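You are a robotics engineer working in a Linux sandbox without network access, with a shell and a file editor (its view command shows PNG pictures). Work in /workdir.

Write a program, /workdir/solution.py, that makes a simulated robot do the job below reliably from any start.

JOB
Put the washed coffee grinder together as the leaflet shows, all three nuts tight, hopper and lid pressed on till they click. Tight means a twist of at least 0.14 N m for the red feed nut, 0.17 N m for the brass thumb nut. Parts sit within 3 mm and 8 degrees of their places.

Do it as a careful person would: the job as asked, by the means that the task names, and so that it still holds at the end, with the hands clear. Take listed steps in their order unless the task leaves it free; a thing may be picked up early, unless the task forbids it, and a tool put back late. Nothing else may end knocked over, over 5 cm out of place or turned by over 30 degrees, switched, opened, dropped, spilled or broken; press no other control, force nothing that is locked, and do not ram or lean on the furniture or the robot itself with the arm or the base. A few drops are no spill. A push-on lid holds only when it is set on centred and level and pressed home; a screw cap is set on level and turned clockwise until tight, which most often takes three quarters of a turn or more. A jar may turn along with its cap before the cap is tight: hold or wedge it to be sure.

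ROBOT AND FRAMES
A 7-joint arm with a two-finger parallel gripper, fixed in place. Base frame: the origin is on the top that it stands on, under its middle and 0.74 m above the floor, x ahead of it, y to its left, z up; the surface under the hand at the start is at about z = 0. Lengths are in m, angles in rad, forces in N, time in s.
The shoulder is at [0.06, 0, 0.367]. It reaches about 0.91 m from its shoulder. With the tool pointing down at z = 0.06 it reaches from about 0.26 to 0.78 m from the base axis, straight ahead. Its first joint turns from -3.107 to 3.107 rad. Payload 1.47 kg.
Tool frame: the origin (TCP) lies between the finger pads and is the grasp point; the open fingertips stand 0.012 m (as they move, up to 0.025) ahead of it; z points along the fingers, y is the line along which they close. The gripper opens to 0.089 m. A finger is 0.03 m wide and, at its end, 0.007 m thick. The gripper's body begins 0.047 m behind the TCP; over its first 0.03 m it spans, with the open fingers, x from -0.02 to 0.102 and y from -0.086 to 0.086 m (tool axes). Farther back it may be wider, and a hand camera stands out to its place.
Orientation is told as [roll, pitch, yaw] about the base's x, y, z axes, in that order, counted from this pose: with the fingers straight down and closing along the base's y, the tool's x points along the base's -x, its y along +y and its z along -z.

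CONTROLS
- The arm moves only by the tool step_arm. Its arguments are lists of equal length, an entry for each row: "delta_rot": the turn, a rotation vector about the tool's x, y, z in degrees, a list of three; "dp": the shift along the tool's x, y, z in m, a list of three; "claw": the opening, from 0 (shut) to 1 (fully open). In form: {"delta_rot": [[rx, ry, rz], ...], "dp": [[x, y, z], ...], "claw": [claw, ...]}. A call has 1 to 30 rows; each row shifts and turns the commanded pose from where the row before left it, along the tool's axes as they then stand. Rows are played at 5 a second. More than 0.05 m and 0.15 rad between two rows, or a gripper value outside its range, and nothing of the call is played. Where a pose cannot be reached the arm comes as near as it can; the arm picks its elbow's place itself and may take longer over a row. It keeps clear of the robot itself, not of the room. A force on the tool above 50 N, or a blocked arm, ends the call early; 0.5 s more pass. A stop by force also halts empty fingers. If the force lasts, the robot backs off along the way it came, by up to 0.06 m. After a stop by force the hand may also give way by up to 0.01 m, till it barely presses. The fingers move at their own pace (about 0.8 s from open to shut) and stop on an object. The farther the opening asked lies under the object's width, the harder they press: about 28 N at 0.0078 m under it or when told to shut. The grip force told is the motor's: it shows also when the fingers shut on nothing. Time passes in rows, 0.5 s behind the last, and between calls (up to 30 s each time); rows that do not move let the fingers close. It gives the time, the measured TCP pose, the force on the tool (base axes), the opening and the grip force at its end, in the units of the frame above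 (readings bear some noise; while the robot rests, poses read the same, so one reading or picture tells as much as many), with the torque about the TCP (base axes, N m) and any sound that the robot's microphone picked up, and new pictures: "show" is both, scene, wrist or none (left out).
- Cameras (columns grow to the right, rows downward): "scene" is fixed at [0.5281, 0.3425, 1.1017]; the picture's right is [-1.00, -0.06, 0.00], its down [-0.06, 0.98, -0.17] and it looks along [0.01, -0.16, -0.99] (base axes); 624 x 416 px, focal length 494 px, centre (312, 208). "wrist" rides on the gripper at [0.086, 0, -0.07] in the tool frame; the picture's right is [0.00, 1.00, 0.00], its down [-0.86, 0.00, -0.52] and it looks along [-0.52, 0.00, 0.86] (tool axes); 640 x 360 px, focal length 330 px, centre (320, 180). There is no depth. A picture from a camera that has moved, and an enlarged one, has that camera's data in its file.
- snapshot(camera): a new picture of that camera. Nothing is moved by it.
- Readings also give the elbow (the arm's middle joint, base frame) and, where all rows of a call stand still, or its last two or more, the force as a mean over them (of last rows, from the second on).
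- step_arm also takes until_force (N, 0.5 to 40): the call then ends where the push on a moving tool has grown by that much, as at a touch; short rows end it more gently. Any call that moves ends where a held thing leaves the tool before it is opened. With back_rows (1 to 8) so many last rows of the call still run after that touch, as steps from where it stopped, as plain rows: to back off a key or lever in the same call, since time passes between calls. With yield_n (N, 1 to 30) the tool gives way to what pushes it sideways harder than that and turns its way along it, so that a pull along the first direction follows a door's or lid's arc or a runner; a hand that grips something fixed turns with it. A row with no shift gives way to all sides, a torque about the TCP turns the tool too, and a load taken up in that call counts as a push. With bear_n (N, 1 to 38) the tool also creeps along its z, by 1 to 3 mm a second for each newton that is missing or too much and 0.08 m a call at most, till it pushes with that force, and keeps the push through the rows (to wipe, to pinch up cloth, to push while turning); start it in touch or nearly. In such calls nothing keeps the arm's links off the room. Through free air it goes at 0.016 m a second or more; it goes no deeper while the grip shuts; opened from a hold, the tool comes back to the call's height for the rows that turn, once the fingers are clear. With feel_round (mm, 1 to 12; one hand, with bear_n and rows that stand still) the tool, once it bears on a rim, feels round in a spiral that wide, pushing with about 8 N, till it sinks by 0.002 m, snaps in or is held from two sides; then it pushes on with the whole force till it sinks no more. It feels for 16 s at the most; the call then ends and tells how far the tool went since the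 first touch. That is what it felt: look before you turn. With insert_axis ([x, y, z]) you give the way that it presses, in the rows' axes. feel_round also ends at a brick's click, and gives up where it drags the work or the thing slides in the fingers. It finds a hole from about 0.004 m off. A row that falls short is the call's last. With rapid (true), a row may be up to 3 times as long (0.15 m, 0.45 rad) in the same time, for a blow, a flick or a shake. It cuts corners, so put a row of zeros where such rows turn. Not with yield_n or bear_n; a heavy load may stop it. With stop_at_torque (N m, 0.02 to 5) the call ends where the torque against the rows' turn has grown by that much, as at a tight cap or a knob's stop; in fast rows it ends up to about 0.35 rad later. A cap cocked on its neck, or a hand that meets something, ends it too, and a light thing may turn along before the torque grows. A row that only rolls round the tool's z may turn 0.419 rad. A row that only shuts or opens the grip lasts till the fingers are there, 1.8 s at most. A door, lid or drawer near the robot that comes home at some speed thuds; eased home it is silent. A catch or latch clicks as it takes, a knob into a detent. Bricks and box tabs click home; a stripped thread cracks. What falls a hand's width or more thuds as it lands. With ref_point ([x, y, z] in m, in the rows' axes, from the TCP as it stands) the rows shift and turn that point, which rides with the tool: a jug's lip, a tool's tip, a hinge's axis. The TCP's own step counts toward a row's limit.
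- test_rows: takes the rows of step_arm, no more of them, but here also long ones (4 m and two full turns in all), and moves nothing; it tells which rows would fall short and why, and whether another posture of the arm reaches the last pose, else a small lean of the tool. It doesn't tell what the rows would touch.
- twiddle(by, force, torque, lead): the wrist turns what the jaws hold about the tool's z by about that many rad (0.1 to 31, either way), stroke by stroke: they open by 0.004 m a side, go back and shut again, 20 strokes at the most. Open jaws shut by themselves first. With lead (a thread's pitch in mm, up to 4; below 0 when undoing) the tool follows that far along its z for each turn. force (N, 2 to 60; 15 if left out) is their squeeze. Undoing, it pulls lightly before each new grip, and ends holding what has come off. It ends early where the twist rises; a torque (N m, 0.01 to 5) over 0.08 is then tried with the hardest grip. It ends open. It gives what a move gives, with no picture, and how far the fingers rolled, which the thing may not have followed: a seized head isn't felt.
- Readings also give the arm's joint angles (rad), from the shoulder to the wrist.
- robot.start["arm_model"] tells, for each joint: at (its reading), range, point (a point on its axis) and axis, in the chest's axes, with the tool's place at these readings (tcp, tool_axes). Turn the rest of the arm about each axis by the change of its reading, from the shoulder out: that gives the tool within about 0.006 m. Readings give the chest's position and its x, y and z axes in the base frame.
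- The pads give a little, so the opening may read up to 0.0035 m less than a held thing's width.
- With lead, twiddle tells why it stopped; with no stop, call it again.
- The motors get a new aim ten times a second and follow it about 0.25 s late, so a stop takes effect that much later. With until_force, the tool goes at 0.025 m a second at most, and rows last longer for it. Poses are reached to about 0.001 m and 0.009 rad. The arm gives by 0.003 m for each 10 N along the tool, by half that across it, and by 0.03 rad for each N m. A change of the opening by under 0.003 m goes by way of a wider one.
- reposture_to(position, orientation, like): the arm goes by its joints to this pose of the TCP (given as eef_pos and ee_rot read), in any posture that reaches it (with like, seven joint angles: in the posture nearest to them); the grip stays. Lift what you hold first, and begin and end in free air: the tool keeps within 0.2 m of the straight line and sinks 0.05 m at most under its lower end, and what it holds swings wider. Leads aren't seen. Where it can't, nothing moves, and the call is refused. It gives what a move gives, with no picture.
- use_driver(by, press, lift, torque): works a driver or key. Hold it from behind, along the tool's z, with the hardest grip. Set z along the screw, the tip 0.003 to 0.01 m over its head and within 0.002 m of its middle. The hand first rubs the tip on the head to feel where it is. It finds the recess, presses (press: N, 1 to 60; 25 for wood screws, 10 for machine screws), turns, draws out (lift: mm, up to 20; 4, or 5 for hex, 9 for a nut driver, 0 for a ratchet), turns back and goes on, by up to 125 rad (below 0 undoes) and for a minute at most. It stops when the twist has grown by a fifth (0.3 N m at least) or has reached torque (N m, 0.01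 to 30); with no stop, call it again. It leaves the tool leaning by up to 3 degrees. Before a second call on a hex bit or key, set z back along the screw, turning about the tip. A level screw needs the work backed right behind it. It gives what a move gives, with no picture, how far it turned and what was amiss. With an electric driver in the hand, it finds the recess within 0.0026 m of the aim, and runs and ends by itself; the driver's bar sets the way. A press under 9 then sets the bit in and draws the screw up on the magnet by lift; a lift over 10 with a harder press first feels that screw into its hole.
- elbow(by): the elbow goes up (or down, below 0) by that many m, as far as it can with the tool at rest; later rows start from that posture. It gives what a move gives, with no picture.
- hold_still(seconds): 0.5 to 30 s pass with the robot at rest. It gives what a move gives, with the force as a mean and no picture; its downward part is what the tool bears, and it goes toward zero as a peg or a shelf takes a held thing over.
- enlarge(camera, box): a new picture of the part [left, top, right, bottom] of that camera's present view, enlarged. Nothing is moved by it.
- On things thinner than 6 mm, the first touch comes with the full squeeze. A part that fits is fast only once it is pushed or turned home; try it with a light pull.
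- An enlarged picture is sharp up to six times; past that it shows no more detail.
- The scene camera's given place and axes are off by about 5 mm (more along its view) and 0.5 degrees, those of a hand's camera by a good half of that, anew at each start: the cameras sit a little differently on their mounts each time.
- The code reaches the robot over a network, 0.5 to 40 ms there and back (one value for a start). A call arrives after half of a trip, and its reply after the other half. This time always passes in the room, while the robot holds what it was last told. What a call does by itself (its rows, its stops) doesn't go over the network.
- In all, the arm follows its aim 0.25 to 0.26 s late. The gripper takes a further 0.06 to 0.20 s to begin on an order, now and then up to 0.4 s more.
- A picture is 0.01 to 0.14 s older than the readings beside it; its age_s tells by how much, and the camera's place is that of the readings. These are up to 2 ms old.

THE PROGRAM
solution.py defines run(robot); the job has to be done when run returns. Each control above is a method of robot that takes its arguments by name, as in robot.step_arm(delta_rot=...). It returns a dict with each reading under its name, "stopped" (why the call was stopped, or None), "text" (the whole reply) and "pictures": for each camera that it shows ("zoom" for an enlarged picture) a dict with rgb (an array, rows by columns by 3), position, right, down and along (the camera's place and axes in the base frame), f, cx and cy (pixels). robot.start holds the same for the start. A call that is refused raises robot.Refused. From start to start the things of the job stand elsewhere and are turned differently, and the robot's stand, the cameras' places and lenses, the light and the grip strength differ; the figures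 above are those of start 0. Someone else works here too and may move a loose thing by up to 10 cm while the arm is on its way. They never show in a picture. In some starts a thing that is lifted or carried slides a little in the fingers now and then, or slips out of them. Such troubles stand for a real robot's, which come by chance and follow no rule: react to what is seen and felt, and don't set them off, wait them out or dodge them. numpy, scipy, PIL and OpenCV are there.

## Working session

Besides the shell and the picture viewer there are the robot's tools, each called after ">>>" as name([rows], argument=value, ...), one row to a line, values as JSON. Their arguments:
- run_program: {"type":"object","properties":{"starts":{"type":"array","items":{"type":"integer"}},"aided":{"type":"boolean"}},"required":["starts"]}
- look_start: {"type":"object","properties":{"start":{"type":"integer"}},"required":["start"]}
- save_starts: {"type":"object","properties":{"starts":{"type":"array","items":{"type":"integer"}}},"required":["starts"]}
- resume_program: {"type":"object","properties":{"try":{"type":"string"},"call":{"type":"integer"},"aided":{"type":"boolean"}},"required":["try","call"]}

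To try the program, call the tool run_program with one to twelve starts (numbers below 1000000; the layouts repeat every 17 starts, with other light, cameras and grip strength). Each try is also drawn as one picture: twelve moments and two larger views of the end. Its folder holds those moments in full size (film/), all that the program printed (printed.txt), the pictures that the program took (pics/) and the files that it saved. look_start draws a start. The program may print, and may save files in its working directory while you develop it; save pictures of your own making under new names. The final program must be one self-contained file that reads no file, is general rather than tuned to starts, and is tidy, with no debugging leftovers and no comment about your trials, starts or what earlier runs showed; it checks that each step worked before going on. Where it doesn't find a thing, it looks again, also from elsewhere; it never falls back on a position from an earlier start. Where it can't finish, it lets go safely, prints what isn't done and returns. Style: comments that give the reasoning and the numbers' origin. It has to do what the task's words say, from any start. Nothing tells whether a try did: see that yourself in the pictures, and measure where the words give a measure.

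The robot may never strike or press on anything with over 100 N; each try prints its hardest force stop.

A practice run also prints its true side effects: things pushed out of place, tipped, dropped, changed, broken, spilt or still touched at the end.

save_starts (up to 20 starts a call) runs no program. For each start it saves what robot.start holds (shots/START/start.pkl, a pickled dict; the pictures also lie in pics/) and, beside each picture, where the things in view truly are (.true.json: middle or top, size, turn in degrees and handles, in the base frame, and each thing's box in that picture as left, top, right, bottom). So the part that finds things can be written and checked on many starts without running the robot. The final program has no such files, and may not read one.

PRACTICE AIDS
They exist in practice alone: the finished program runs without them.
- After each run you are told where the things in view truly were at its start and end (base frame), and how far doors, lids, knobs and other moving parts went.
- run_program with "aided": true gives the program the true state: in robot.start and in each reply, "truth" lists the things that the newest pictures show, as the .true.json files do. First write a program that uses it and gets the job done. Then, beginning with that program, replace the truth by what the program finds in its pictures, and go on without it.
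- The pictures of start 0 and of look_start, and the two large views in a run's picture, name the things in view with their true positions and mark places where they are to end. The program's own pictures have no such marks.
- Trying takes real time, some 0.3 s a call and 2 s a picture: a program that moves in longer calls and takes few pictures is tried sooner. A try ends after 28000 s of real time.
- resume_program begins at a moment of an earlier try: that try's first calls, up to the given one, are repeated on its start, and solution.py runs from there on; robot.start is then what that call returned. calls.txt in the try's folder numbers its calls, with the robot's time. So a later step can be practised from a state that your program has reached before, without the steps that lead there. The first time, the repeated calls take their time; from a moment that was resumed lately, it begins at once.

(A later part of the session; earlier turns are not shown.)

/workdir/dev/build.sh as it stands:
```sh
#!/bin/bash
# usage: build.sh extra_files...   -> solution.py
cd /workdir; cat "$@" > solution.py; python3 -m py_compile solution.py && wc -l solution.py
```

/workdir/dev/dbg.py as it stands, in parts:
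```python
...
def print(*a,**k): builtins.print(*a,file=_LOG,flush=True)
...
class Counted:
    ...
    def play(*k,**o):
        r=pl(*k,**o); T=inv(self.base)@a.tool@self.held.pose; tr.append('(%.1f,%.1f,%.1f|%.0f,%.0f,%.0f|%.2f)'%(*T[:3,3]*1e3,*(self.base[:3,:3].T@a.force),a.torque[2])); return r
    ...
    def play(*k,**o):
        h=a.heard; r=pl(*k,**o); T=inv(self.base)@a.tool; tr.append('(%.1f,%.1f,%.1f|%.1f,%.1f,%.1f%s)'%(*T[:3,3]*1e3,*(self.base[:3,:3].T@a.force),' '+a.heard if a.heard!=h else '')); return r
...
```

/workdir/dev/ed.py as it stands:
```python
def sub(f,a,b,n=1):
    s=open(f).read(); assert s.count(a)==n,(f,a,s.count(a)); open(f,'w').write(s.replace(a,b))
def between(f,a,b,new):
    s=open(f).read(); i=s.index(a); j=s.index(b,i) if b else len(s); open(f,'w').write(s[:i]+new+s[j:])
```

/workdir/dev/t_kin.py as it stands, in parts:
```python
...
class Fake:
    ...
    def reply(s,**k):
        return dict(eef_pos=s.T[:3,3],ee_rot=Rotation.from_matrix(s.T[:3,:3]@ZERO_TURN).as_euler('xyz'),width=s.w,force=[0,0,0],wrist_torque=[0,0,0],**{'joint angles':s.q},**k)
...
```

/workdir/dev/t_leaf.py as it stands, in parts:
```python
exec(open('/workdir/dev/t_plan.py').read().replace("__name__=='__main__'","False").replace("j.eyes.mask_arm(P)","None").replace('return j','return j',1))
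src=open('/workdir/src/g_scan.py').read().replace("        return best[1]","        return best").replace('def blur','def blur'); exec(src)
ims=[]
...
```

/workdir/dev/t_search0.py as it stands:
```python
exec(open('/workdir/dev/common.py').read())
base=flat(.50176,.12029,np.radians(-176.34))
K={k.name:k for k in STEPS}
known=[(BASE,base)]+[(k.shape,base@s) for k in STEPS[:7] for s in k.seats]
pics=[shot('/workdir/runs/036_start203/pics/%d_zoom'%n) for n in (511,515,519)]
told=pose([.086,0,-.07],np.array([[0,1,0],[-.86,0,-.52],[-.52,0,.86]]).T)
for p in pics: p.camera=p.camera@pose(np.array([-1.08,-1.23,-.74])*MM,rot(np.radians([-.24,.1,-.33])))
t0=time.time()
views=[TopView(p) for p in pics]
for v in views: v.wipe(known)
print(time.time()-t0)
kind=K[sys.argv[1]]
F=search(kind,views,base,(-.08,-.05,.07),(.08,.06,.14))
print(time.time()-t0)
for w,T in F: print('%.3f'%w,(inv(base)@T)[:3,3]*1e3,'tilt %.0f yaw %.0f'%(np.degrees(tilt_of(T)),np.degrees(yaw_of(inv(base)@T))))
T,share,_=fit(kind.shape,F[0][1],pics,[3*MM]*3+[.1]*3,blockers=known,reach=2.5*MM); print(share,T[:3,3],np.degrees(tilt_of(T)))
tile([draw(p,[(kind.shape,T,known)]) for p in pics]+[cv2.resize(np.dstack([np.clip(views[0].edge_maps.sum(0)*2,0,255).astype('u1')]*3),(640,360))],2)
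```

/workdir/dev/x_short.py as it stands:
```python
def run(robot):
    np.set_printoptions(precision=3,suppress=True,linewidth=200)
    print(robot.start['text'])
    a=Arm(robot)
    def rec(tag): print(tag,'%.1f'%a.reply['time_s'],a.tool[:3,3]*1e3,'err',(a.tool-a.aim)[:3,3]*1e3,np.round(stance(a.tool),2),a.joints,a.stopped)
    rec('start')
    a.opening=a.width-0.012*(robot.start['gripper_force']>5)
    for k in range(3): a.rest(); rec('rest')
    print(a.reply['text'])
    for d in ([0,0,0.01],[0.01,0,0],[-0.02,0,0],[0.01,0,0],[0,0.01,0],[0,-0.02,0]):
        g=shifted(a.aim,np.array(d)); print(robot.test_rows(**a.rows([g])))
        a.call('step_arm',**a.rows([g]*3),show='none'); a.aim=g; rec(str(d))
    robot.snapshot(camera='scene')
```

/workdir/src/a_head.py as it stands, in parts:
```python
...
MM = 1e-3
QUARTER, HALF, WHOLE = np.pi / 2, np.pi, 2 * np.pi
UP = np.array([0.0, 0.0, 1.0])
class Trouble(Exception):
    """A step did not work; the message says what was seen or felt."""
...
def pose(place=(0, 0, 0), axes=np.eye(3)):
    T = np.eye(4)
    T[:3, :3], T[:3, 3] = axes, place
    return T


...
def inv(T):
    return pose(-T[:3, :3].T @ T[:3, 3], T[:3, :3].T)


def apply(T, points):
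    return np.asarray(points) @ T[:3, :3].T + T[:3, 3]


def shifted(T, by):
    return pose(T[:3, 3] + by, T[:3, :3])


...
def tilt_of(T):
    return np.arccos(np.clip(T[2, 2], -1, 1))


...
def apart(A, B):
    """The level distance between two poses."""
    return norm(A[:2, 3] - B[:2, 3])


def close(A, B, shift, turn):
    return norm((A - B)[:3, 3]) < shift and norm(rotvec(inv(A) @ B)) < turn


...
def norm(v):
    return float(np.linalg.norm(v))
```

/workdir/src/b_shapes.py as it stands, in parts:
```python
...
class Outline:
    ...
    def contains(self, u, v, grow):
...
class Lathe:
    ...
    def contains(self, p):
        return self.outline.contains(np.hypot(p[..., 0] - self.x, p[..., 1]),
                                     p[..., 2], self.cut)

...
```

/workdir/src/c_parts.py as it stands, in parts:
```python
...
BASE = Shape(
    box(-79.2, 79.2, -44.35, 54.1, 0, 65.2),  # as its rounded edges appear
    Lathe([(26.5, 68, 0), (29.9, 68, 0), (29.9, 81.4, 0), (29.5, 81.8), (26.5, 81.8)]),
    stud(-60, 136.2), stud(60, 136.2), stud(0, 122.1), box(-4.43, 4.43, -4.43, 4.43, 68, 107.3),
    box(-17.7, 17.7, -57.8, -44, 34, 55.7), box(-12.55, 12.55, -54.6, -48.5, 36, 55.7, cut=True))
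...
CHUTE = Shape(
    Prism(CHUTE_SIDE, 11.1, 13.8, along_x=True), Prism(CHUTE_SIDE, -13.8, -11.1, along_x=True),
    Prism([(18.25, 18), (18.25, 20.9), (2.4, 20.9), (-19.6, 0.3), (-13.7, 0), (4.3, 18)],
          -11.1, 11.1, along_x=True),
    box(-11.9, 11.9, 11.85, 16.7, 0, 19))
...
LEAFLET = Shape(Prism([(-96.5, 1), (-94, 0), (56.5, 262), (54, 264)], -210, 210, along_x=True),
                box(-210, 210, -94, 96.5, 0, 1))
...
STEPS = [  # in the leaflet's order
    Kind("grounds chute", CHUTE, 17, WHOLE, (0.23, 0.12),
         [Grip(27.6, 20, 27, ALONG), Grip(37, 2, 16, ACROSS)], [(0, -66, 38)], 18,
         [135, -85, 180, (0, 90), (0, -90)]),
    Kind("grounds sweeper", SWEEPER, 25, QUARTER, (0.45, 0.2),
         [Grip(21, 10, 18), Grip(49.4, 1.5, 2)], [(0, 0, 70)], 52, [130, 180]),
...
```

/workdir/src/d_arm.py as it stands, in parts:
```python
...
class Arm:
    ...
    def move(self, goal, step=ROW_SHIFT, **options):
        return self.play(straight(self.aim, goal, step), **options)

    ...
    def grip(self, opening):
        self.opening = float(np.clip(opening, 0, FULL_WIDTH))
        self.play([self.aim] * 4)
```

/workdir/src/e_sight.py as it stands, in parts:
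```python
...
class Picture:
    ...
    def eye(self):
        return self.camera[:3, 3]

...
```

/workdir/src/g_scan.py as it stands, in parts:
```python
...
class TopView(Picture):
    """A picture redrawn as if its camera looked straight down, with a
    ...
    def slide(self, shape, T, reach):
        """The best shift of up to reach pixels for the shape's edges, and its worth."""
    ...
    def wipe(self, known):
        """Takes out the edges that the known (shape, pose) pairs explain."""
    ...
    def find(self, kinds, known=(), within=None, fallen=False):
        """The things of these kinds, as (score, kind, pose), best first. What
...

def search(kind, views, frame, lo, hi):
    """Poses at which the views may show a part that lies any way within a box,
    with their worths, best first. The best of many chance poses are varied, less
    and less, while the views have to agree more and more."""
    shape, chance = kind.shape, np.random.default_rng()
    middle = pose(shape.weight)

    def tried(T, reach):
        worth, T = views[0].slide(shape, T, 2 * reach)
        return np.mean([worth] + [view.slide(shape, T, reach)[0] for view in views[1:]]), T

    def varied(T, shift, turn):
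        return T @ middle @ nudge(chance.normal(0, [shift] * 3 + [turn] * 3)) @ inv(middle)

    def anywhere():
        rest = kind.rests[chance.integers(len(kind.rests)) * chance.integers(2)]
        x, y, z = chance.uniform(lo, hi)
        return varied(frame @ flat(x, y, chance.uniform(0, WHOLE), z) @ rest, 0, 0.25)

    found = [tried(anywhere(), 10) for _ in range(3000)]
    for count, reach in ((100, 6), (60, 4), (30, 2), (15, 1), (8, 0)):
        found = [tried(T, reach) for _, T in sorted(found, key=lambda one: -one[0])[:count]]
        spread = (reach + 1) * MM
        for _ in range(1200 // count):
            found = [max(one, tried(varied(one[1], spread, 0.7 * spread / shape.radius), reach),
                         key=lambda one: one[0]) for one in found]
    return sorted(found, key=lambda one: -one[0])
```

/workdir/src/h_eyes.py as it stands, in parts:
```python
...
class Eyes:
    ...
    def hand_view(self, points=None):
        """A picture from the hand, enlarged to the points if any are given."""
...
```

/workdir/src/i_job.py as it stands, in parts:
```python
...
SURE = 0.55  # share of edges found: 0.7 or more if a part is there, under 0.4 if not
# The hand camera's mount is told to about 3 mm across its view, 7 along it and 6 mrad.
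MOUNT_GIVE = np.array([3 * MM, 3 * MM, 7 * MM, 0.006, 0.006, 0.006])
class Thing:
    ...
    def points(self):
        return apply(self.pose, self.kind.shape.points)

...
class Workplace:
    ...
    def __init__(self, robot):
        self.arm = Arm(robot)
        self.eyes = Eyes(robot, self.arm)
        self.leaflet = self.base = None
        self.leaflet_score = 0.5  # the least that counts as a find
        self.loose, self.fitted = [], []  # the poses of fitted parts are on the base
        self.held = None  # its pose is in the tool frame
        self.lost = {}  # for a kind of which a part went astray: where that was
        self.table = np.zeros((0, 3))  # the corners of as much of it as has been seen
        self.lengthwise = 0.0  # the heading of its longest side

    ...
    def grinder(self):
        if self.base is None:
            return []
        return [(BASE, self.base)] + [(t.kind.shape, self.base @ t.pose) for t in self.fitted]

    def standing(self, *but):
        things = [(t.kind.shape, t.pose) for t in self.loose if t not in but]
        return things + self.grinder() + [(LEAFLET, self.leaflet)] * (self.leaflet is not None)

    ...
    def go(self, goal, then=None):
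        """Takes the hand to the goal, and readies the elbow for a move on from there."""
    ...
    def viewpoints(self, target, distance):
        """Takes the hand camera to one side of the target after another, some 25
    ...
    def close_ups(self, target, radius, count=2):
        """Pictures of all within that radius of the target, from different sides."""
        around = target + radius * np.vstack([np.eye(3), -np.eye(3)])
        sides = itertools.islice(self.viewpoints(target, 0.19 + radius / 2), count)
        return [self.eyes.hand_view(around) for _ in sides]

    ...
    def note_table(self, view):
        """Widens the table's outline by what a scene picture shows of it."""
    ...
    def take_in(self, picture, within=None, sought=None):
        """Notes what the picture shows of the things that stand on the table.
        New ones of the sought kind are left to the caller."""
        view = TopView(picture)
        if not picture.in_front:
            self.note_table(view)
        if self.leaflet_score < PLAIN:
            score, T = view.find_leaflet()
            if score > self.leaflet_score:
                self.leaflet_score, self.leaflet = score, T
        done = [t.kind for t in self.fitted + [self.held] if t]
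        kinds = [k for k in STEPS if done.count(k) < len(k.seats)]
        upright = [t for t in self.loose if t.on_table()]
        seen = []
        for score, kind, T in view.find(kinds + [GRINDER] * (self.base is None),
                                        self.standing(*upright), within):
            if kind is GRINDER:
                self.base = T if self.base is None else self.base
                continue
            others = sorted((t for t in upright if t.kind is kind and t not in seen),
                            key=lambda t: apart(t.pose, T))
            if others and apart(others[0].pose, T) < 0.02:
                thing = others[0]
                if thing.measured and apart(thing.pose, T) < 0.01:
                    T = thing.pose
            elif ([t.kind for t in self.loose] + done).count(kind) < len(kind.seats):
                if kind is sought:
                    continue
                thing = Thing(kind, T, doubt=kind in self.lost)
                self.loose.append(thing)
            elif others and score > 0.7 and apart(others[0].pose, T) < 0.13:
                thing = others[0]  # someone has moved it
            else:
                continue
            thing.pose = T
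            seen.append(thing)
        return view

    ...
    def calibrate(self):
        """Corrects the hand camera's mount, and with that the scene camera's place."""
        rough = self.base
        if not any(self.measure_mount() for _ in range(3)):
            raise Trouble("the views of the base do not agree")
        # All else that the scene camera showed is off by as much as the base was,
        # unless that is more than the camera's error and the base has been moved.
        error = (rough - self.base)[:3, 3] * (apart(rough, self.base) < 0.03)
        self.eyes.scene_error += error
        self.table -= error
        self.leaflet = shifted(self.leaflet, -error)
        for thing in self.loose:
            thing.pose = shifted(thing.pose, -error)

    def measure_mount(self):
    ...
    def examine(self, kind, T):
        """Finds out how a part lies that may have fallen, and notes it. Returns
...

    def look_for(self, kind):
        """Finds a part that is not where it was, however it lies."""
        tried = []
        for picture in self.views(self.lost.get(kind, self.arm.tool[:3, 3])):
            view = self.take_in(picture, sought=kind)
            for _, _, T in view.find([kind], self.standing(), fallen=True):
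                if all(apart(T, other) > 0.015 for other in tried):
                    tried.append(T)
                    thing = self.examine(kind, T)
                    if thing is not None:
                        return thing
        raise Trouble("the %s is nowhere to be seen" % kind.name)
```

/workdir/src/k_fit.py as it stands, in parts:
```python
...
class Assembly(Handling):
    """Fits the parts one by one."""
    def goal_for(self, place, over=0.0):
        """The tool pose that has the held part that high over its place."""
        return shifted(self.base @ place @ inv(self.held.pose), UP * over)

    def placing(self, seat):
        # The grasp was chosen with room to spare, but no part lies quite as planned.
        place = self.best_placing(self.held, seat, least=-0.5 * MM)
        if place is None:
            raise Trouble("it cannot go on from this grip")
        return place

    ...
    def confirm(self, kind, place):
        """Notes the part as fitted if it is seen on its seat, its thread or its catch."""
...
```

View /tmp/a.png

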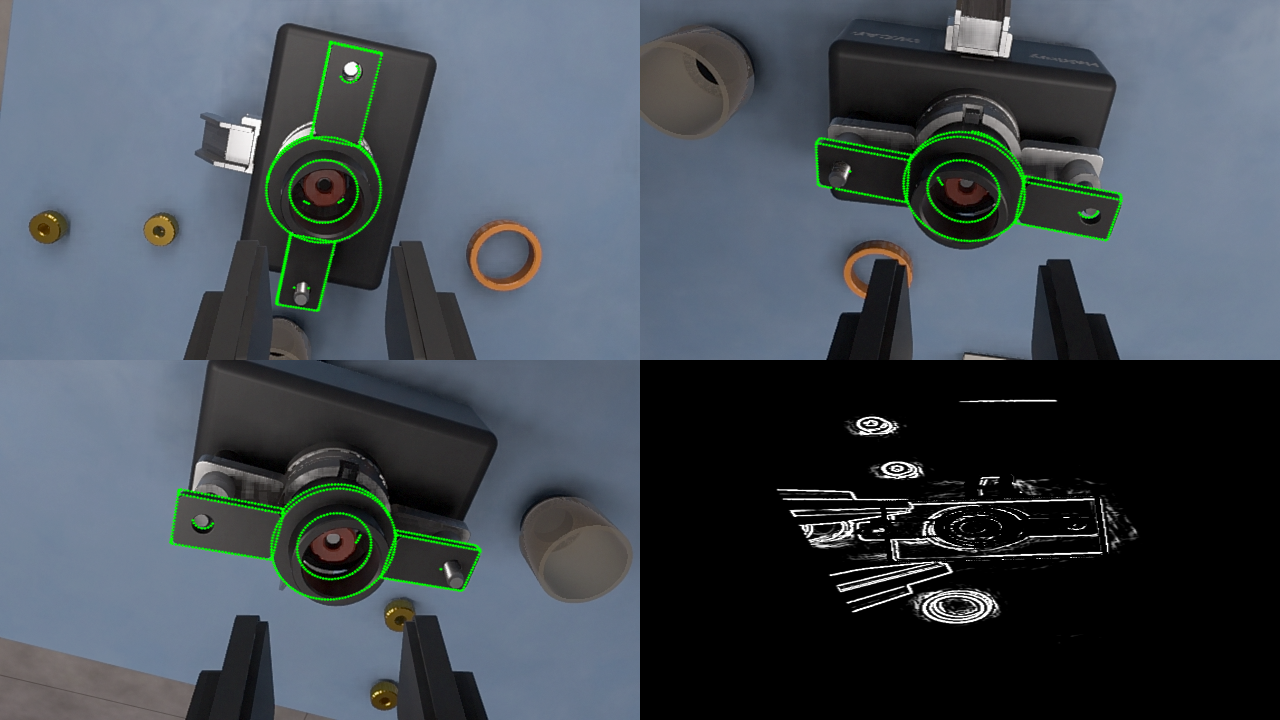

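```bash
cd /workdir; python3 - <<'E'
exec(open('/workdir/dev/ed.py').read())
sub('src/g_scan.py','''def search(kind, views, frame, lo, hi):
    """Poses at which the views may show a part that lies any way within a box,
    with their worths, best first. The best of many chance poses are varied, less
    and less, while the views have to agree more and more."""
    shape, chance = kind.shape, np.random.default_rng()
    middle = pose(shape.weight)

    def tried(T, reach):
        worth, T = views[0].slide(shape, T, 2 * reach)
        return np.mean([worth] + [view.slide(shape, T, reach)[0] for view in views[1:]]), T
''','''def search(kind, pictures, known, frame, lo, hi):
    """Poses at which the pictures may show a part that lies any way within a box,
    among the known (shape, pose) pairs, as (worth, pose), best first. The best of many
    chance poses are varied less and less, while the views have to agree more and more."""
    shape, chance = kind.shape, np.random.default_rng()
    middle, views = pose(shape.weight), [TopView(picture) for picture in pictures]
    for view in views:
        view.wipe(known)
    body = shape.points[::1 + len(shape.points) // 100]

    def tried(T, reach):
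        worth, T = views[0].slide(shape, T, 2 * reach)
        worth = np.mean([worth] + [view.slide(shape, T, reach)[0] for view in views[1:]])
        sunk = sum(other.contains(apply(inv(place) @ T, body) / MM).mean() for other, place in known)
        return worth * (1 - sunk) ** (12 / (reach + 2)), T
''')
sub('src/i_job.py','''    def look_for(self, kind):
        """Finds a part that is not where it was, however it lies."""
        tried = []
        for picture in self.views(self.lost.get(kind, self.arm.tool[:3, 3])):
            view = self.take_in(picture, sought=kind)
            for _, _, T in view.find([kind], self.standing(), fallen=True):
                if all(apart(T, other) > 0.015 for other in tried):
                    tried.append(T)
                    thing = self.examine(kind, T)
                    if thing is not None:
                        return thing
        raise Trouble("the %s is nowhere to be seen" % kind.name)
''','''    def finds_on_table(self, kind):
        for picture in self.views(self.lost.get(kind, self.arm.tool[:3, 3])):
            view = self.take_in(picture, sought=kind)
            yield from (T for _, _, T in view.find([kind], self.standing(), fallen=True))

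    def finds_on_grinder(self, kind):
        top = max(apply(T, shape.points)[:, 2].max() for shape, T in self.grinder())
        pictures = self.close_ups(self.base[:3, 3] + (top - 0.02) * UP, 0.09, 3)
        found = search(kind, pictures, self.grinder(), self.base,
                       (-0.08, -0.05, 0.07), (0.08, 0.06, top))
        yield from (T for worth, T in found if worth > 0.15)

    def look_for(self, kind):
        """Finds a part that is not where it was, however it lies."""
        tried = []
        for T in itertools.chain(self.finds_on_table(kind), self.finds_on_grinder(kind)):
            if not any(close(T, other, 0.015, HALF) for other in tried):
                tried.append(T)
                thing = self.examine(kind, T)
                if thing is not None:
                    return thing
        raise Trouble("the %s is nowhere to be seen" % kind.name)
''')
E
cat > dev/x_drop.py <<'E'

# experiment: lets parts go over the grinder, saves what that looks like (run aided)
_RNG=np.random.default_rng(); _DROPS={}; _FIRST=_RNG.integers(0,9); _bring=Assembly.bring; _ND=[0]; _TRUTH=[None]
_cg=Counted.__getattr__
def _ga(s,n):
    v=_cg(s,n)
    if n not in('enlarge','snapshot'): return v
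    def f(**k):
        r=v(**k); _TRUTH[0]=r.get('truth'); return r
    return f
Counted.__getattr__=_ga
def _drop(self,seat):
    kind=self.held.kind
    if STEPS.index(kind)<_FIRST*(_FIRST>1) or _DROPS.get(kind,0)>=2 or self.arm.reply['time_s']>2300: return _bring(self,seat)
    _DROPS[kind]=_DROPS.get(kind,0)+1
    over=max(kind.entry+0.025,BASE.height+0.015-seat[2,3]); place=self.placing(seat)
    off=_RNG.normal(0,_RNG.choice([.003,.008,.025]),2)
    if kind.shape is CHUTE: off=(self.base[:3,:3]@[_RNG.choice([-.04,.04]),.066+_RNG.uniform(-.03,.03),0])[:2]
    self.go(shifted(self.goal_for(place,over),[*off,0]))
    self.arm.opening=self.held.grip.width+.006; self.arm.play([self.arm.aim]*6)
    held=self.held; self.held=None; aim=self.arm.aim
    self.arm.move(shifted(aim,.03*UP))
    top=max(apply(T,s.points)[:,2].max() for s,T in self.grinder())
    pics=[]; tr=[]
    for _ in itertools.islice(self.viewpoints(self.base[:3,3]+(top-.02)*UP,.235),4):
        pics.append(self.eyes.hand_view(self.base[:3,3]+(top-.02)*UP+.09*np.vstack([np.eye(3),-np.eye(3)])))
        t=_TRUTH[0]; t=t.get('things',t) if isinstance(t,dict) else t
        tr+=[x for x in (t or []) if x['name']==kind.name]
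    _ND[0]+=1
    pickle.dump(dict(kind=kind.name,base=self.base,fitted=[(t.kind.name,t.pose) for t in self.fitted],truth=tr,
        pics=[dict(rgb=p.rgb,camera=p.camera,f=p.f,centre=p.centre,hidden=p.hidden,tool=p.tool,width=self.arm.width) for p in pics]),open('drop%02d.pkl'%_ND[0],'wb'))
    print('DROP',_ND[0],kind.name,off*1e3,{str((apply(inv(self.base),x['centre'])*1e3).round())+' tilt %s'%x.get('tilt') for x in tr})
    where=aim@held.pose; self.lost[kind]=where[:3,3]
    if apart(where,self.base@seat)<.03: self.confirm(kind,seat); raise Trouble('fell into place')
    raise Trouble('dropped')
Assembly.bring=_drop
ATTEMPTS=9
_search=search
def search(*a):
    r=_search(*a); print('   search',['%.2f %s t%.0f'%(w,(apply(inv(JOB[0].base)@T,a[0].shape.weight)*1e3).round(),np.degrees(tilt_of(T))) for w,T in r[:4]]); return r
E
dev/build.sh src/*.py dev/dbg.py dev/x_drop.py; sed -i 's/^F=search.*/F=search(kind,pics,known,base,(-.08,-.05,.07),(.08,.06,.14))/' dev/t_search0.py; export OMP_NUM_THREADS=1; python3 dev/t_search0.py "throat plate"
```

```text
2482 solution.py
0.9113833904266357
23.339348077774048
0.250 [ -0.893  -0.042 125.359] tilt 10 yaw -0
0.248 [ -0.766   0.439 125.256] tilt 8 yaw -0
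0.215 [ -0.326   0.982 125.999] tilt 9 yaw -0
0.183 [  0.38   -0.058 127.964] tilt 21 yaw 180
0.163 [ -0.24    0.292 125.245] tilt 8 yaw 169
0.161 [  0.154  -0.215 124.786] tilt 9 yaw -7
0.156 [ -0.862  -0.943 125.991] tilt 11 yaw -174
0.152 [  0.883  -0.545 125.38 ] tilt 9 yaw -174
0.6317038443284291 [0.502 0.12  0.125] 9.374671119032351
```

```bash
cd /workdir; python3 - <<'E'
exec(open('/workdir/dev/ed.py').read())
f='src/i_job.py'
sub(f,'''        self.lost = {}  # for a kind of which a part went astray: where that was
''','''        self.lost = {}  # for a kind of which a part went astray: where that was
        self.afar = {}  # for each thing: whether its pose is from the scene camera
''')
sub(f,'''        view = TopView(picture)
        if not picture.in_front:
            self.note_table(view)
''','''        view, afar = TopView(picture), not picture.in_front
        if afar:
            self.note_table(view)
''')
sub(f,'''                self.leaflet_score, self.leaflet = score, T
''','''                self.leaflet_score, self.leaflet, self.afar[LEAFLET] = score, T, afar
''')
sub(f,'''                self.base = T if self.base is None else self.base
                continue
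''','''                self.base, self.afar[BASE] = T if self.base is None else self.base, afar
                continue
''')
sub(f,'''            if others and apart(others[0].pose, T) < 0.02:
''','''            if others and apart(others[0].pose, T) < SCENE_ERROR:
''')
sub(f,'''            thing.pose = T
            seen.append(thing)
''','''            thing.pose, self.afar[thing] = T, afar
            seen.append(thing)
''')
sub(f,'''        error = (rough - self.base)[:3, 3] * (apart(rough, self.base) < 0.03)
        self.eyes.scene_error += error
        self.table -= error
        self.leaflet = shifted(self.leaflet, -error)
        for thing in self.loose:
            thing.pose = shifted(thing.pose, -error)
''','''        if self.afar[BASE] and apart(rough, self.base) < SCENE_ERROR:
            error = self.eyes.scene_error = (rough - self.base)[:3, 3]
            self.table -= error
            self.leaflet = shifted(self.leaflet, -error * self.afar[LEAFLET])
            for thing in self.loose:
                thing.pose = shifted(thing.pose, -error * self.afar[thing])
''')
sub(f,'''# The hand camera's mount is told''','''SCENE_ERROR = 0.035  # three times what 5 mm and half a degree make, 1.1 m from that camera
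# The hand camera's mount is told''')
sub(f,'''            if not any(close(T, other, 0.015, HALF) for other in tried):''','''            if all(norm((T - other)[:3, 3]) > 0.015 for other in tried):''')
E
dev/build.sh src/*.py dev/dbg.py dev/x_drop.py
```

```text
2484 solution.py
```

>>> run_program(starts=[1,2,4,5,7,8,10,12], aided=true)

```text
start 1: the program ran to its end; ended at 1534 s after 1114 calls; force stops 0; side effects: none; picture: runs/037_start1/film.png
truly, at the start (base frame, m): grinder base middle [0.408, -0.287, 0.068], turned -140.0 degrees; grounds sweeper middle [0.275, -0.402, 0.01], turned 87.0 degrees; cone burr middle [0.542, -0.234, 0.009], turned -140.0 degrees; spacer sleeve middle [0.498, -0.2, 0.01], turned -111.0 degrees; spacer sleeve middle [0.198, -0.226, 0.01], turned -80.0 degrees; burr carrier middle [0.568, -0.367, 0.017], turned -105.0 degrees; ring burr middle [0.683, -0.473, 0.011], turned 11.0 degrees; throat plate middle [0.524, -0.51, 0.011], turned 136.0 degrees; orange scale ring middle [0.271, -0.252, 0.007], turned 174.0 degrees; red feed nut middle [0.613, -0.264, 0.01], turned -42.0 degrees; brass thumb nut middle [0.479, -0.084, 0.008], turned 79.0 degrees; bean hopper middle [0.353, -0.182, 0.034], turned 48.0 degrees; grinder lid middle [0.394, -0.053, 0.013], turned -2.0 degrees
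truly, at the end (base frame, m):

start 2: the program ran to its end; ended at 1183 s after 857 calls; force stops 0; side effects: none; picture: runs/037_start2/film.png
truly, at the start (base frame, m): grinder base middle [0.338, -0.27, 0.068], turned 42.0 degrees; grounds sweeper middle [0.538, -0.063, 0.01], turned -21.0 degrees; cone burr middle [0.504, -0.163, 0.009], turned -174.0 degrees; spacer sleeve middle [0.603, -0.085, 0.01], turned 101.0 degrees; spacer sleeve middle [0.65, -0.16, 0.01], turned -117.0 degrees; burr carrier middle [0.606, -0.264, 0.017], turned -37.0 degrees; ring burr middle [0.676, -0.408, 0.011], turned 12.0 degrees; throat plate middle [0.776, -0.311, 0.011], turned -45.0 degrees; orange scale ring middle [0.367, -0.008, 0.007], turned -167.0 degrees; grounds chute middle [0.303, 0.055, 0.016], turned 18.0 degrees; red feed nut middle [0.664, -0.221, 0.01], turned 144.0 degrees; brass thumb nut middle [0.382, -0.1, 0.008], turned -63.0 degrees; brass thumb nut middle [0.42, 0.108, 0.008], turned -116.0 degrees; bean hopper middle [0.5, 0.036, 0.034], turned 40.0 degrees; grinder lid middle [0.192, 0.17, 0.013], turned -117.0 degrees; leaflet middle [0.499, -0.572, 0.133], turned 118.0 degrees
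truly, at the end (base frame, m): grinder base middle [0.338, -0.27, 0.068], turned 42.0 degrees; grounds sweeper middle [0.336, -0.269, 0.08], turned -48.0 degrees; cone burr middle [0.336, -0.269, 0.099], turned 132.0 degrees; spacer sleeve middle [0.292, -0.309, 0.08], turned -48.0 degrees; burr carrier middle [0.606, -0.264, 0.017], turned -37.0 degrees; ring burr middle [0.676, -0.408, 0.011], turned 12.0 degrees; throat plate middle [0.776, -0.311, 0.011], turned -45.0 degrees; orange scale ring middle [0.367, -0.008, 0.007], turned -167.0 degrees; grounds chute middle [0.381, -0.318, 0.054], turned 42.0 degrees; red feed nut middle [0.337, -0.269, 0.117], turned 85.0 degrees; brass thumb nut middle [0.382, -0.1, 0.008], turned -63.0 degrees; brass thumb nut middle [0.42, 0.108, 0.008], turned -116.0 degrees; bean hopper middle [0.5, 0.036, 0.034], turned 40.0 degrees; grinder lid middle [0.192, 0.17, 0.013], turned -117.0 degrees

start 4: the program ran to its end; ended at 1054 s after 676 calls; force stops 0; side effects: none; picture: runs/037_start4/film.png
truly, at the start (base frame, m): grinder base middle [0.339, -0.092, 0.068], turned 104.0 degrees; grounds sweeper middle [0.396, -0.247, 0.01], turned 108.0 degrees; cone burr middle [0.577, -0.086, 0.009], turned 33.0 degrees; spacer sleeve middle [0.365, 0.077, 0.01], turned 135.0 degrees; spacer sleeve middle [0.179, -0.041, 0.01], turned -81.0 degrees; burr carrier middle [0.57, -0.228, 0.017], turned 129.0 degrees; ring burr middle [0.469, -0.329, 0.011], turned 149.0 degrees; throat plate middle [0.638, -0.385, 0.011], turned 24.0 degrees; orange scale ring middle [0.532, 0.025, 0.007], turned 41.0 degrees; grounds chute middle [0.249, 0.198, 0.016], turned -27.0 degrees; red feed nut middle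 [0.662, -0.224, 0.01], turned 175.0 degrees; brass thumb nut middle [0.157, 0.286, 0.008], turned -55.0 degrees; brass thumb nut middle [0.332, 0.197, 0.008], turned -137.0 degrees; bean hopper middle [0.417, 0.152, 0.034], turned -173.0 degrees; grinder lid middle [0.292, 0.134, 0.013], turned 80.0 degrees; leaflet middle [0.383, -0.501, 0.133], turned 132.0 degrees
truly, at the end (base frame, m): grinder base middle [0.339, -0.092, 0.068], turned 104.0 degrees; cone burr middle [0.337, -0.093, 0.099], turned 14.0 degrees; spacer sleeve middle [0.352, -0.151, 0.08], turned -142.0 degrees; burr carrier middle [0.337, -0.092, 0.099], turned 104.0 degrees; ring burr middle [0.337, -0.092, 0.105], turned 104.0 degrees; throat plate middle [0.517, -0.092, 0.024], turned 94.0 degrees; orange scale ring middle [0.532, 0.025, 0.007], turned 41.0 degrees; grounds chute middle [0.402, -0.076, 0.054], turned 104.0 degrees; red feed nut middle [0.337, -0.093, 0.117], turned 155.0 degrees; brass thumb nut middle [0.157, 0.286, 0.008], turned -55.0 degrees; brass thumb nut middle [0.332, 0.197, 0.008], turned -137.0 degrees; bean hopper middle [0.417, 0.152, 0.034], turned -173.0 degrees; grinder lid middle [0.292, 0.134, 0.013], turned 80.0 degrees

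start 5: the program ran to its end; ended at 1314 s after 944 calls; force stops 0; side effects: none; picture: runs/037_start5/film.png
truly, at the start (base frame, m): grinder base middle [0.403, -0.266, 0.068], turned 137.0 degrees; grounds sweeper middle [0.716, -0.311, 0.01], turned 154.0 degrees; cone burr middle [0.487, -0.201, 0.009], turned 85.0 degrees; spacer sleeve middle [0.459, 0.056, 0.01], turned -123.0 degrees; spacer sleeve middle [0.511, -0.248, 0.01], turned 105.0 degrees; burr carrier middle [0.62, -0.2, 0.017], turned 157.0 degrees; ring burr middle [0.673, -0.461, 0.011], turned 169.0 degrees; throat plate middle [0.58, -0.374, 0.011], turned -59.0 degrees; orange scale ring middle [0.357, -0.012, 0.007], turned -11.0 degrees; grounds chute middle [0.276, -0.169, 0.016], turned -138.0 degrees; red feed nut middle [0.804, -0.324, 0.01], turned -39.0 degrees; brass thumb nut middle [0.442, -0.115, 0.008], turned -54.0 degrees; brass thumb nut middle [0.187, 0.159, 0.008], turned -65.0 degrees; bean hopper middle [0.572, -0.051, 0.034], turned 44.0 degrees; grinder lid middle [0.284, 0.144, 0.013], turned 11.0 degrees
truly, at the end (base frame, m): grinder base middle [0.403, -0.266, 0.068], turned 137.0 degrees; grounds sweeper middle [0.403, -0.267, 0.08], turned 137.0 degrees; cone burr middle [0.403, -0.267, 0.099], turned 137.0 degrees; spacer sleeve middle [0.459, 0.056, 0.01], turned -123.0 degrees; spacer sleeve middle [0.511, -0.248, 0.01], turned 105.0 degrees; burr carrier middle [0.62, -0.2, 0.017], turned 157.0 degrees; ring burr middle [0.673, -0.461, 0.011], turned 169.0 degrees; throat plate middle [0.58, -0.374, 0.011], turned -59.0 degrees; orange scale ring middle [0.357, -0.012, 0.007], turned -11.0 degrees; grounds chute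 middle [0.448, -0.218, 0.054], turned 137.0 degrees; red feed nut middle [0.307, -0.389, 0.01], turned -116.0 degrees; brass thumb nut middle [0.442, -0.115, 0.008], turned -54.0 degrees; brass thumb nut middle [0.187, 0.159, 0.008], turned -65.0 degrees; bean hopper middle [0.572, -0.051, 0.034], turned 44.0 degrees; grinder lid middle [0.284, 0.144, 0.013], turned 11.0 degrees

start 7: the program ran to its end; ended at 592 s after 446 calls; force stops 0; side effects: none; picture: runs/037_start7/film.png
truly, at the start (base frame, m): grinder base middle [0.348, -0.339, 0.068], turned 134.0 degrees; grounds sweeper middle [0.387, -0.222, 0.01], turned -1.0 degrees; cone burr middle [0.601, -0.542, 0.009], turned -149.0 degrees; spacer sleeve middle [0.24, -0.151, 0.01], turned 112.0 degrees; burr carrier middle [0.589, -0.376, 0.017], turned -59.0 degrees; ring burr middle [0.582, -0.626, 0.011], turned -24.0 degrees; throat plate middle [0.466, -0.511, 0.011], turned 130.0 degrees; orange scale ring middle [0.465, -0.171, 0.007], turned 14.0 degrees; grounds chute middle [0.084, -0.22, 0.016], turned 114.0 degrees; red feed nut middle [0.454, -0.262, 0.01], turned -89.0 degrees; brass thumb nut middle [0.394, -0.131, 0.008], turned 79.0 degrees; brass thumb nut middle [0.324, -0.102, 0.008], turned -142.0 degrees; bean hopper middle [0.258, -0.461, 0.034], turned -153.0 degrees; grinder lid middle [0.192, -0.277, 0.013], turned 157.0 degrees
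truly, at the end (base frame, m): grinder base middle [0.348, -0.339, 0.068], turned 134.0 degrees; grounds sweeper middle [0.347, -0.341, 0.08], turned 44.0 degrees; cone burr middle [0.346, -0.34, 0.099], turned -136.0 degrees; spacer sleeve middle [0.248, -0.162, 0.01], turned 79.0 degrees; spacer sleeve middle [0.235, 0.06, 0.01], turned 4.0 degrees; burr carrier middle [0.589, -0.376, 0.017], turned -59.0 degrees; ring burr middle [0.582, -0.626, 0.011], turned -24.0 degrees; throat plate middle [0.466, -0.511, 0.011], turned 130.0 degrees; orange scale ring middle [0.465, -0.171, 0.007], turned 14.0 degrees; grounds chute middle [0.395, -0.294, 0.054], turned 134.0 degrees; red feed nut middle [0.347, -0.34, 0.117], turned -151.0 degrees; brass thumb nut middle [0.394, -0.131, 0.008], turned 79.0 degrees; brass thumb nut middle [0.324, -0.102, 0.008], turned -142.0 degrees; bean hopper middle [0.258, -0.461, 0.034], turned -153.0 degrees; grinder lid middle [0.192, -0.277, 0.013], turned 157.0 degrees

start 8: the program ran to its end; ended at 646 s after 448 calls; force stops 0; side effects: none; picture: runs/037_start8/film.png
truly, at the start (base frame, m): grinder base middle [0.399, -0.184, 0.068], turned 103.0 degrees; grounds sweeper middle [0.744, -0.197, 0.01], turned -47.0 degrees; cone burr middle [0.519, -0.4, 0.009], turned 155.0 degrees; spacer sleeve middle [0.304, 0.184, 0.01], turned -50.0 degrees; spacer sleeve middle [0.245, -0.053, 0.01], turned -43.0 degrees; burr carrier middle [0.625, -0.132, 0.017], turned -150.0 degrees; ring burr middle [0.812, -0.271, 0.011], turned 178.0 degrees; throat plate middle [0.574, -0.321, 0.011], turned -42.0 degrees; orange scale ring middle [0.352, 0.082, 0.007], turned 29.0 degrees; grounds chute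 middle [0.335, -0.006, 0.016], turned -105.0 degrees; red feed nut middle [0.673, -0.224, 0.01], turned -165.0 degrees; brass thumb nut middle [0.17, 0.281, 0.008], turned -37.0 degrees; brass thumb nut middle [0.548, -0.048, 0.008], turned 177.0 degrees; bean hopper middle [0.262, 0.148, 0.034], turned 38.0 degrees; grinder lid middle [0.463, 0.004, 0.013], turned 178.0 degrees
truly, at the end (base frame, m): grinder base middle [0.399, -0.184, 0.068], turned 103.0 degrees; grounds sweeper middle [0.744, -0.197, 0.01], turned -47.0 degrees; cone burr middle [0.519, -0.4, 0.009], turned 155.0 degrees; spacer sleeve middle [0.304, 0.184, 0.01], turned -50.0 degrees; spacer sleeve middle [0.219, 0.017, 0.01], turned -90.0 degrees; burr carrier middle [0.625, -0.132, 0.017], turned -150.0 degrees; ring burr middle [0.812, -0.271, 0.011], turned 178.0 degrees; throat plate middle [0.574, -0.321, 0.011], turned -42.0 degrees; orange scale ring middle [0.352, 0.082, 0.007], turned 29.0 degrees; grounds chute middle [0.221, -0.022, 0.014], turned 174.0 degrees; red feed nut middle [0.673, -0.224, 0.01], turned -165.0 degrees; brass thumb nut middle [0.17, 0.281, 0.008], turned -37.0 degrees; brass thumb nut middle [0.548, -0.048, 0.008], turned 177.0 degrees; bean hopper middle [0.262, 0.148, 0.034], turned 38.0 degrees; grinder lid middle [0.463, 0.004, 0.013], turned 178.0 degrees

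start 10: the program ran to its end; ended at 3136 s after 2326 calls; force stops 0; side effects: none; picture: runs/037_start10/film.png
truly, at the start (base frame, m): grinder base middle [0.333, -0.26, 0.068], turned -115.0 degrees; grounds sweeper middle [0.677, -0.317, 0.01], turned -155.0 degrees; cone burr middle [0.641, -0.238, 0.009], turned -10.0 degrees; spacer sleeve middle [0.207, -0.202, 0.01], turned -14.0 degrees; spacer sleeve middle [0.57, -0.164, 0.01], turned 137.0 degrees; burr carrier middle [0.552, -0.333, 0.017], turned 126.0 degrees; ring burr middle [0.723, -0.504, 0.011], turned -65.0 degrees; throat plate middle [0.475, -0.399, 0.011], turned 123.0 degrees; orange scale ring middle [0.439, -0.101, 0.007], turned -154.0 degrees; grounds chute middle [0.264, 0.052, 0.016], turned 49.0 degrees; red feed nut middle [0.563, -0.567, 0.01], turned -93.0 degrees; brass thumb nut middle [0.206, -0.127, 0.008], turned -104.0 degrees; brass thumb nut middle [0.272, -0.121, 0.008], turned 131.0 degrees; bean hopper middle [0.306, -0.009, 0.034], turned 28.0 degrees; grinder lid middle [0.231, 0.13, 0.013], turned -59.0 degrees
truly, at the end (base frame, m): grinder base middle [0.333, -0.26, 0.068], turned -115.0 degrees; cone burr middle [0.335, -0.261, 0.099], turned -25.0 degrees; burr carrier middle [0.335, -0.261, 0.099], turned 65.0 degrees; ring burr middle [0.336, -0.261, 0.105], turned -115.0 degrees; throat plate middle [0.335, -0.261, 0.127], turned 65.0 degrees; orange scale ring middle [0.44, -0.102, 0.007], turned -154.0 degrees; grounds chute middle [0.274, -0.232, 0.054], turned -115.0 degrees; red feed nut middle [0.335, -0.261, 0.117], turned -133.0 degrees; brass thumb nut middle [0.36, -0.206, 0.13], turned -103.0 degrees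; brass thumb nut middle [0.309, -0.315, 0.13], turned -180.0 degrees; bean hopper middle [0.306, -0.009, 0.034], turned 28.0 degrees; grinder lid middle [0.231, 0.13, 0.013], turned -59.0 degrees

start 12: the program ran to its end; ended at 356 s after 229 calls; force stops 0; side effects: none; picture: runs/037_start12/film.png
truly, at the start (base frame, m): grinder base middle [0.375, -0.121, 0.068], turned -48.0 degrees; grounds sweeper middle [0.268, -0.224, 0.01], turned 68.0 degrees; cone burr middle [0.666, -0.356, 0.009], turned -37.0 degrees; spacer sleeve middle [0.439, -0.01, 0.01], turned 106.0 degrees; spacer sleeve middle [0.413, 0.035, 0.01], turned 153.0 degrees; burr carrier middle [0.593, -0.178, 0.017], turned -10.0 degrees; ring burr middle [0.716, -0.255, 0.011], turned -166.0 degrees; throat plate middle [0.521, -0.311, 0.011], turned 117.0 degrees; orange scale ring middle [0.171, -0.078, 0.007], turned -157.0 degrees; grounds chute middle [0.363, 0.101, 0.016], turned -15.0 degrees; red feed nut middle [0.5, -0.115, 0.01], turned -63.0 degrees; brass thumb nut middle [0.312, 0.132, 0.008], turned 47.0 degrees; brass thumb nut middle [0.285, -0.038, 0.008], turned -45.0 degrees; bean hopper middle [0.313, 0.034, 0.034], turned 167.0 degrees; grinder lid middle [0.169, 0.167, 0.013], turned 157.0 degrees
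truly, at the end (base frame, m): grinder base middle [0.375, -0.121, 0.068], turned -48.0 degrees; grounds sweeper middle [0.268, -0.224, 0.01], turned 68.0 degrees; cone burr middle [0.666, -0.356, 0.009], turned -37.0 degrees; spacer sleeve middle [0.439, -0.01, 0.01], turned 106.0 degrees; spacer sleeve middle [0.413, 0.035, 0.01], turned 153.0 degrees; burr carrier middle [0.593, -0.178, 0.017], turned -10.0 degrees; ring burr middle [0.716, -0.255, 0.011], turned -166.0 degrees; throat plate middle [0.521, -0.311, 0.011], turned 117.0 degrees; orange scale ring middle [0.171, -0.078, 0.007], turned -157.0 degrees; grounds chute middle [0.459, -0.072, 0.012], turned 49.0 degrees; red feed nut middle [0.5, -0.115, 0.01], turned -63.0 degrees; brass thumb nut middle [0.312, 0.132, 0.008], turned 47.0 degrees; brass thumb nut middle [0.285, -0.038, 0.008], turned -45.0 degrees; bean hopper middle [0.313, 0.034, 0.034], turned 167.0 degrees; grinder lid middle [0.169, 0.167, 0.013], turned 157.0 degrees
```

```bash
cd /workdir; for s in 1 2 4 5 7 8 10 12; do echo "== $s"; grep -v "^   fit\|^   over\|lowered\|spiral\|swung\|in hand\|   > t\|put on\|^   base\|wall\|   press\|: dropped\|width" runs/037_start$s/log.txt | grep -v "^fitted" | cut -c1-170 | uniq -c | cut -c5- | head -60; done
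```

```text
== 1
  2 grounds chute: it has slipped out of the fingers
  1 DROP 1 spacer sleeve [2.73 0.6 ] {'[-200.    7.    9.] tilt 90', '[ 122. -183.   10.] tilt 0'}
  1 spacer sleeve: it is not to be seen on its seat
  1 DROP 2 spacer sleeve [-3.19 11.36] {'[-200.    7.    9.] tilt 90', '[-67. -11.  80.] tilt 0'}
  1 spacer sleeve: it is not to be seen on its seat
  3 spacer sleeve: it sticks 20 mm short of its place
  2 spacer sleeve: it sticks 19 mm short of its place
  1 spacer sleeve: the fingers no longer hold it
  1 spacer sleeve: it sticks 19 mm short of its place
  1 stopped: the spacer sleeve would not go on
  1 not done: spacer sleeve, spacer sleeve, burr carrier, ring burr, throat plate, brass thumb nut, brass thumb nut, orange scale ring, bean hopper, grinder lid
== 2
  1 DROP 1 spacer sleeve [2.79 5.57] {'[ 305. -131.   10.] tilt 0', '[ -7. 188.   9.] tilt 90'}
  1 spacer sleeve: it is not to be seen on its seat
  1 DROP 2 spacer sleeve [-9. -1.] {'[-34. 483.   9.] tilt 90', '[ -8. 188.   9.] tilt 90'}
  1 spacer sleeve: it is not to be seen on its seat
  1 spacer sleeve: no grip on it will do for fitting it
  2 spacer sleeve: the robot refused: it found no way there; nothing moved
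  1    OFF #832 [3.28 5.13 2.85] 0.006 F [-0.49  0.13  0.  ] [-0.81 -1.03 -0.46  2.7  -0.52  1.15  0.46]
  7 spacer sleeve: the robot refused: it found no way there; nothing moved
  1 stopped: the spacer sleeve would not go on
  1 while leaving: the robot refused: it found no way there; nothing moved
  1 not done: spacer sleeve, burr carrier, ring burr, throat plate, brass thumb nut, brass thumb nut, orange scale ring, bean hopper, grinder lid
== 4
  1 spacer sleeve: it sticks 64 mm short of its place
  1 DROP 1 throat plate [16.32 -7.64] {'[ -42. -175.   24.] tilt 114'}
  1 throat plate: it is not to be seen on its seat
  8 throat plate: the hand cannot get at it
  1 stopped: the throat plate would not go on
  1 not done: throat plate, brass thumb nut, brass thumb nut, orange scale ring, bean hopper, grinder lid
== 5
  1 grounds chute: the fingers no longer hold it
  1 DROP 1 cone burr [ 21.44 -49.24] {'[-49.  22.  79.] tilt 0'}
  1    search ['0.58 [-49.  23.  77.] t1', '0.57 [-49.  24.  78.] t1', '0.57 [-49.  23.  78.] t2', '0.57 [-49.  23.  78.] t1']
  1 DROP 2 cone burr [-0.56  2.49] {'[  0.  -0. 114.] tilt 4'}
  1 cone burr: it is not to be seen on its seat
  1    search ['0.24 [  0.  -0. 106.] t177', '0.23 [  0.  -0. 112.] t5', '0.23 [  0.  -0. 113.] t6', '0.22 [ -0.  -1. 113.] t3']
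  1 cone burr: the hand cannot get at it
  1    search ['0.23 [  0.   0. 105.] t175', '0.22 [  0.  -1. 113.] t6', '0.22 [ -0.  -1. 114.] t4', '0.22 [ -1.  -1. 105.] t162']
  1    ARM ROOM 28 #697 [-0.02  0.9  -0.01  1.93 -0.49  1.38  2.98]
  1    ARM ROOM -12 #714 [ 0.12 -1.32 -0.67  2.92 -0.7   0.93  0.1 ]
  1 cone burr: the hand did not get there: stopped in row 26: the arm was blocked (forearm on something outside); the commanded pose is now the measured one
  1 DROP 3 red feed nut [ -5.78 -12.59] {'[-14. 154.  10.] tilt 0'}
  1 red feed nut: it is not to be seen on its seat
  8 red feed nut: the hand cannot get at it
  1 stopped: the red feed nut would not go on
  1 not done: red feed nut, spacer sleeve, spacer sleeve, burr carrier, ring burr, throat plate, brass thumb nut, brass thumb nut, orange scale ring, bean hopper, grinder lid
== 7
  1 grounds sweeper: it sticks 34 mm short of its place
  1 spacer sleeve: it has slipped out of the fingers
  8 spacer sleeve: the robot refused: it found no way there; nothing moved
  1 stopped: the spacer sleeve would not go on
  1 while leaving: the robot refused: it found no way there; nothing moved
  1 not done: spacer sleeve, spacer sleeve, burr carrier, ring burr, throat plate, brass thumb nut, brass thumb nut, orange scale ring, bean hopper, grinder lid
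== 8
  1 DROP 1 grounds chute [-79.44 -59.8 ] {'[161. 125.  12.] tilt 135'}
  1    MOVED spacer sleeve [246.15 -52.98] -> [228.37 -22.56] #175
  1    ARM ROOM 24 #212 [ 1.02 -0.94 -0.15  3.06 -0.06  0.3  -0.11]
  1    ARM ROOM 17 #213 [ 0.82 -0.94  0.18  3.04  0.54  0.35 -0.49]
  1 grounds chute: the fingers no longer hold it
  1 grounds chute: the fingers did not close on it
  1 DROP 2 grounds chute [-86.93  20.62] {'[199. 135.  14.] tilt 90'}
  1    MOVED spacer sleeve [228.37 -22.56] -> [219.58  16.01] #339
  5 grounds chute: the hand cannot get at it
  1 stopped: the grounds chute would not go on
  1 not done: grounds chute, grounds sweeper, cone burr, red feed nut, spacer sleeve, spacer sleeve, burr carrier, ring burr, throat plate, brass thumb nut, brass thumb nut, 
== 10
  1 DROP 1 throat plate [4.48 8.98] {'[-11.   0. 147.] tilt 0'}
  1 throat plate: it is not to be seen on its seat
  1    search ['0.34 [-10.   1. 143.] t1', '0.33 [-11.   1. 143.] t2', '0.33 [-11.   0. 142.] t1', '0.29 [-11.   1. 143.] t3']
  1 throat plate: the hand cannot get at it
  1    search ['0.30 [-11.   1. 143.] t2', '0.26 [ -9.  44. 112.] t90', '0.23 [-11.   1. 141.] t10', '0.23 [ -6.  56. 135.] t90']
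  1 throat plate: the hand cannot get at it
  1    search ['0.32 [-10.   0. 143.] t0', '0.30 [-11.   0. 142.] t1', '0.30 [-11.   0. 143.] t1', '0.29 [-10.   0. 143.] t0']
  1 throat plate: the hand cannot get at it
  1    search ['0.35 [-11.   1. 143.] t1', '0.31 [-11.   1. 143.] t2', '0.30 [-11.   0. 143.] t2', '0.27 [-11.   1. 143.] t3']
  1 throat plate: the hand cannot get at it
  1    search ['0.36 [-11.   0. 143.] t1', '0.36 [-11.   0. 143.] t1', '0.34 [-11.   0. 142.] t1', '0.33 [-11.   1. 142.] t1']
  1 DROP 2 throat plate [-2.56  0.73] {'[  1.  -3. 137.] tilt 12'}
  1 throat plate: it is not to be seen on its seat
  1    search ['0.29 [  2.  -1. 132.] t13', '0.28 [ -5.  45. 127.] t90', '0.26 [  0.  44. 116.] t91', '0.25 [  1.  -1. 131.] t14']
  1 DROP 3 brass thumb nut [3.66 3.1 ] {'[-343.  -80.    8.] tilt 180', '[ -68. -173.    8.] tilt 0'}
  1 brass thumb nut: it is not to be seen on its seat
  1 DROP 4 brass thumb nut [11.16  2.67] {'[-137.   85.   13.] tilt 90', '[-343.  -79.    8.] tilt 180'}
  1 brass thumb nut: it is not to be seen on its seat
  1 brass thumb nut: the fingers met something on the way down
  1 brass thumb nut: it does not get tight on its seat
  1 brass thumb nut: the fingers met something on the way down
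  5 brass thumb nut: it does not get tight on its seat
  1 brass thumb nut: the fingers met something on the way down
  1 stopped: the brass thumb nut would not go on
  1 not done: brass thumb nut, orange scale ring, bean hopper, grinder lid
== 12
  1 DROP 1 grounds chute [80.31 19.74] {'[21. 93. 12.] tilt 135'}
  8 grounds chute: the hand cannot get at it
  1 stopped: the grounds chute would not go on
  1 not done: grounds chute, grounds sweeper, cone burr, red feed nut, spacer sleeve, spacer sleeve, burr carrier, ring burr, throat plate, brass thumb nut, brass thumb nut, 
```

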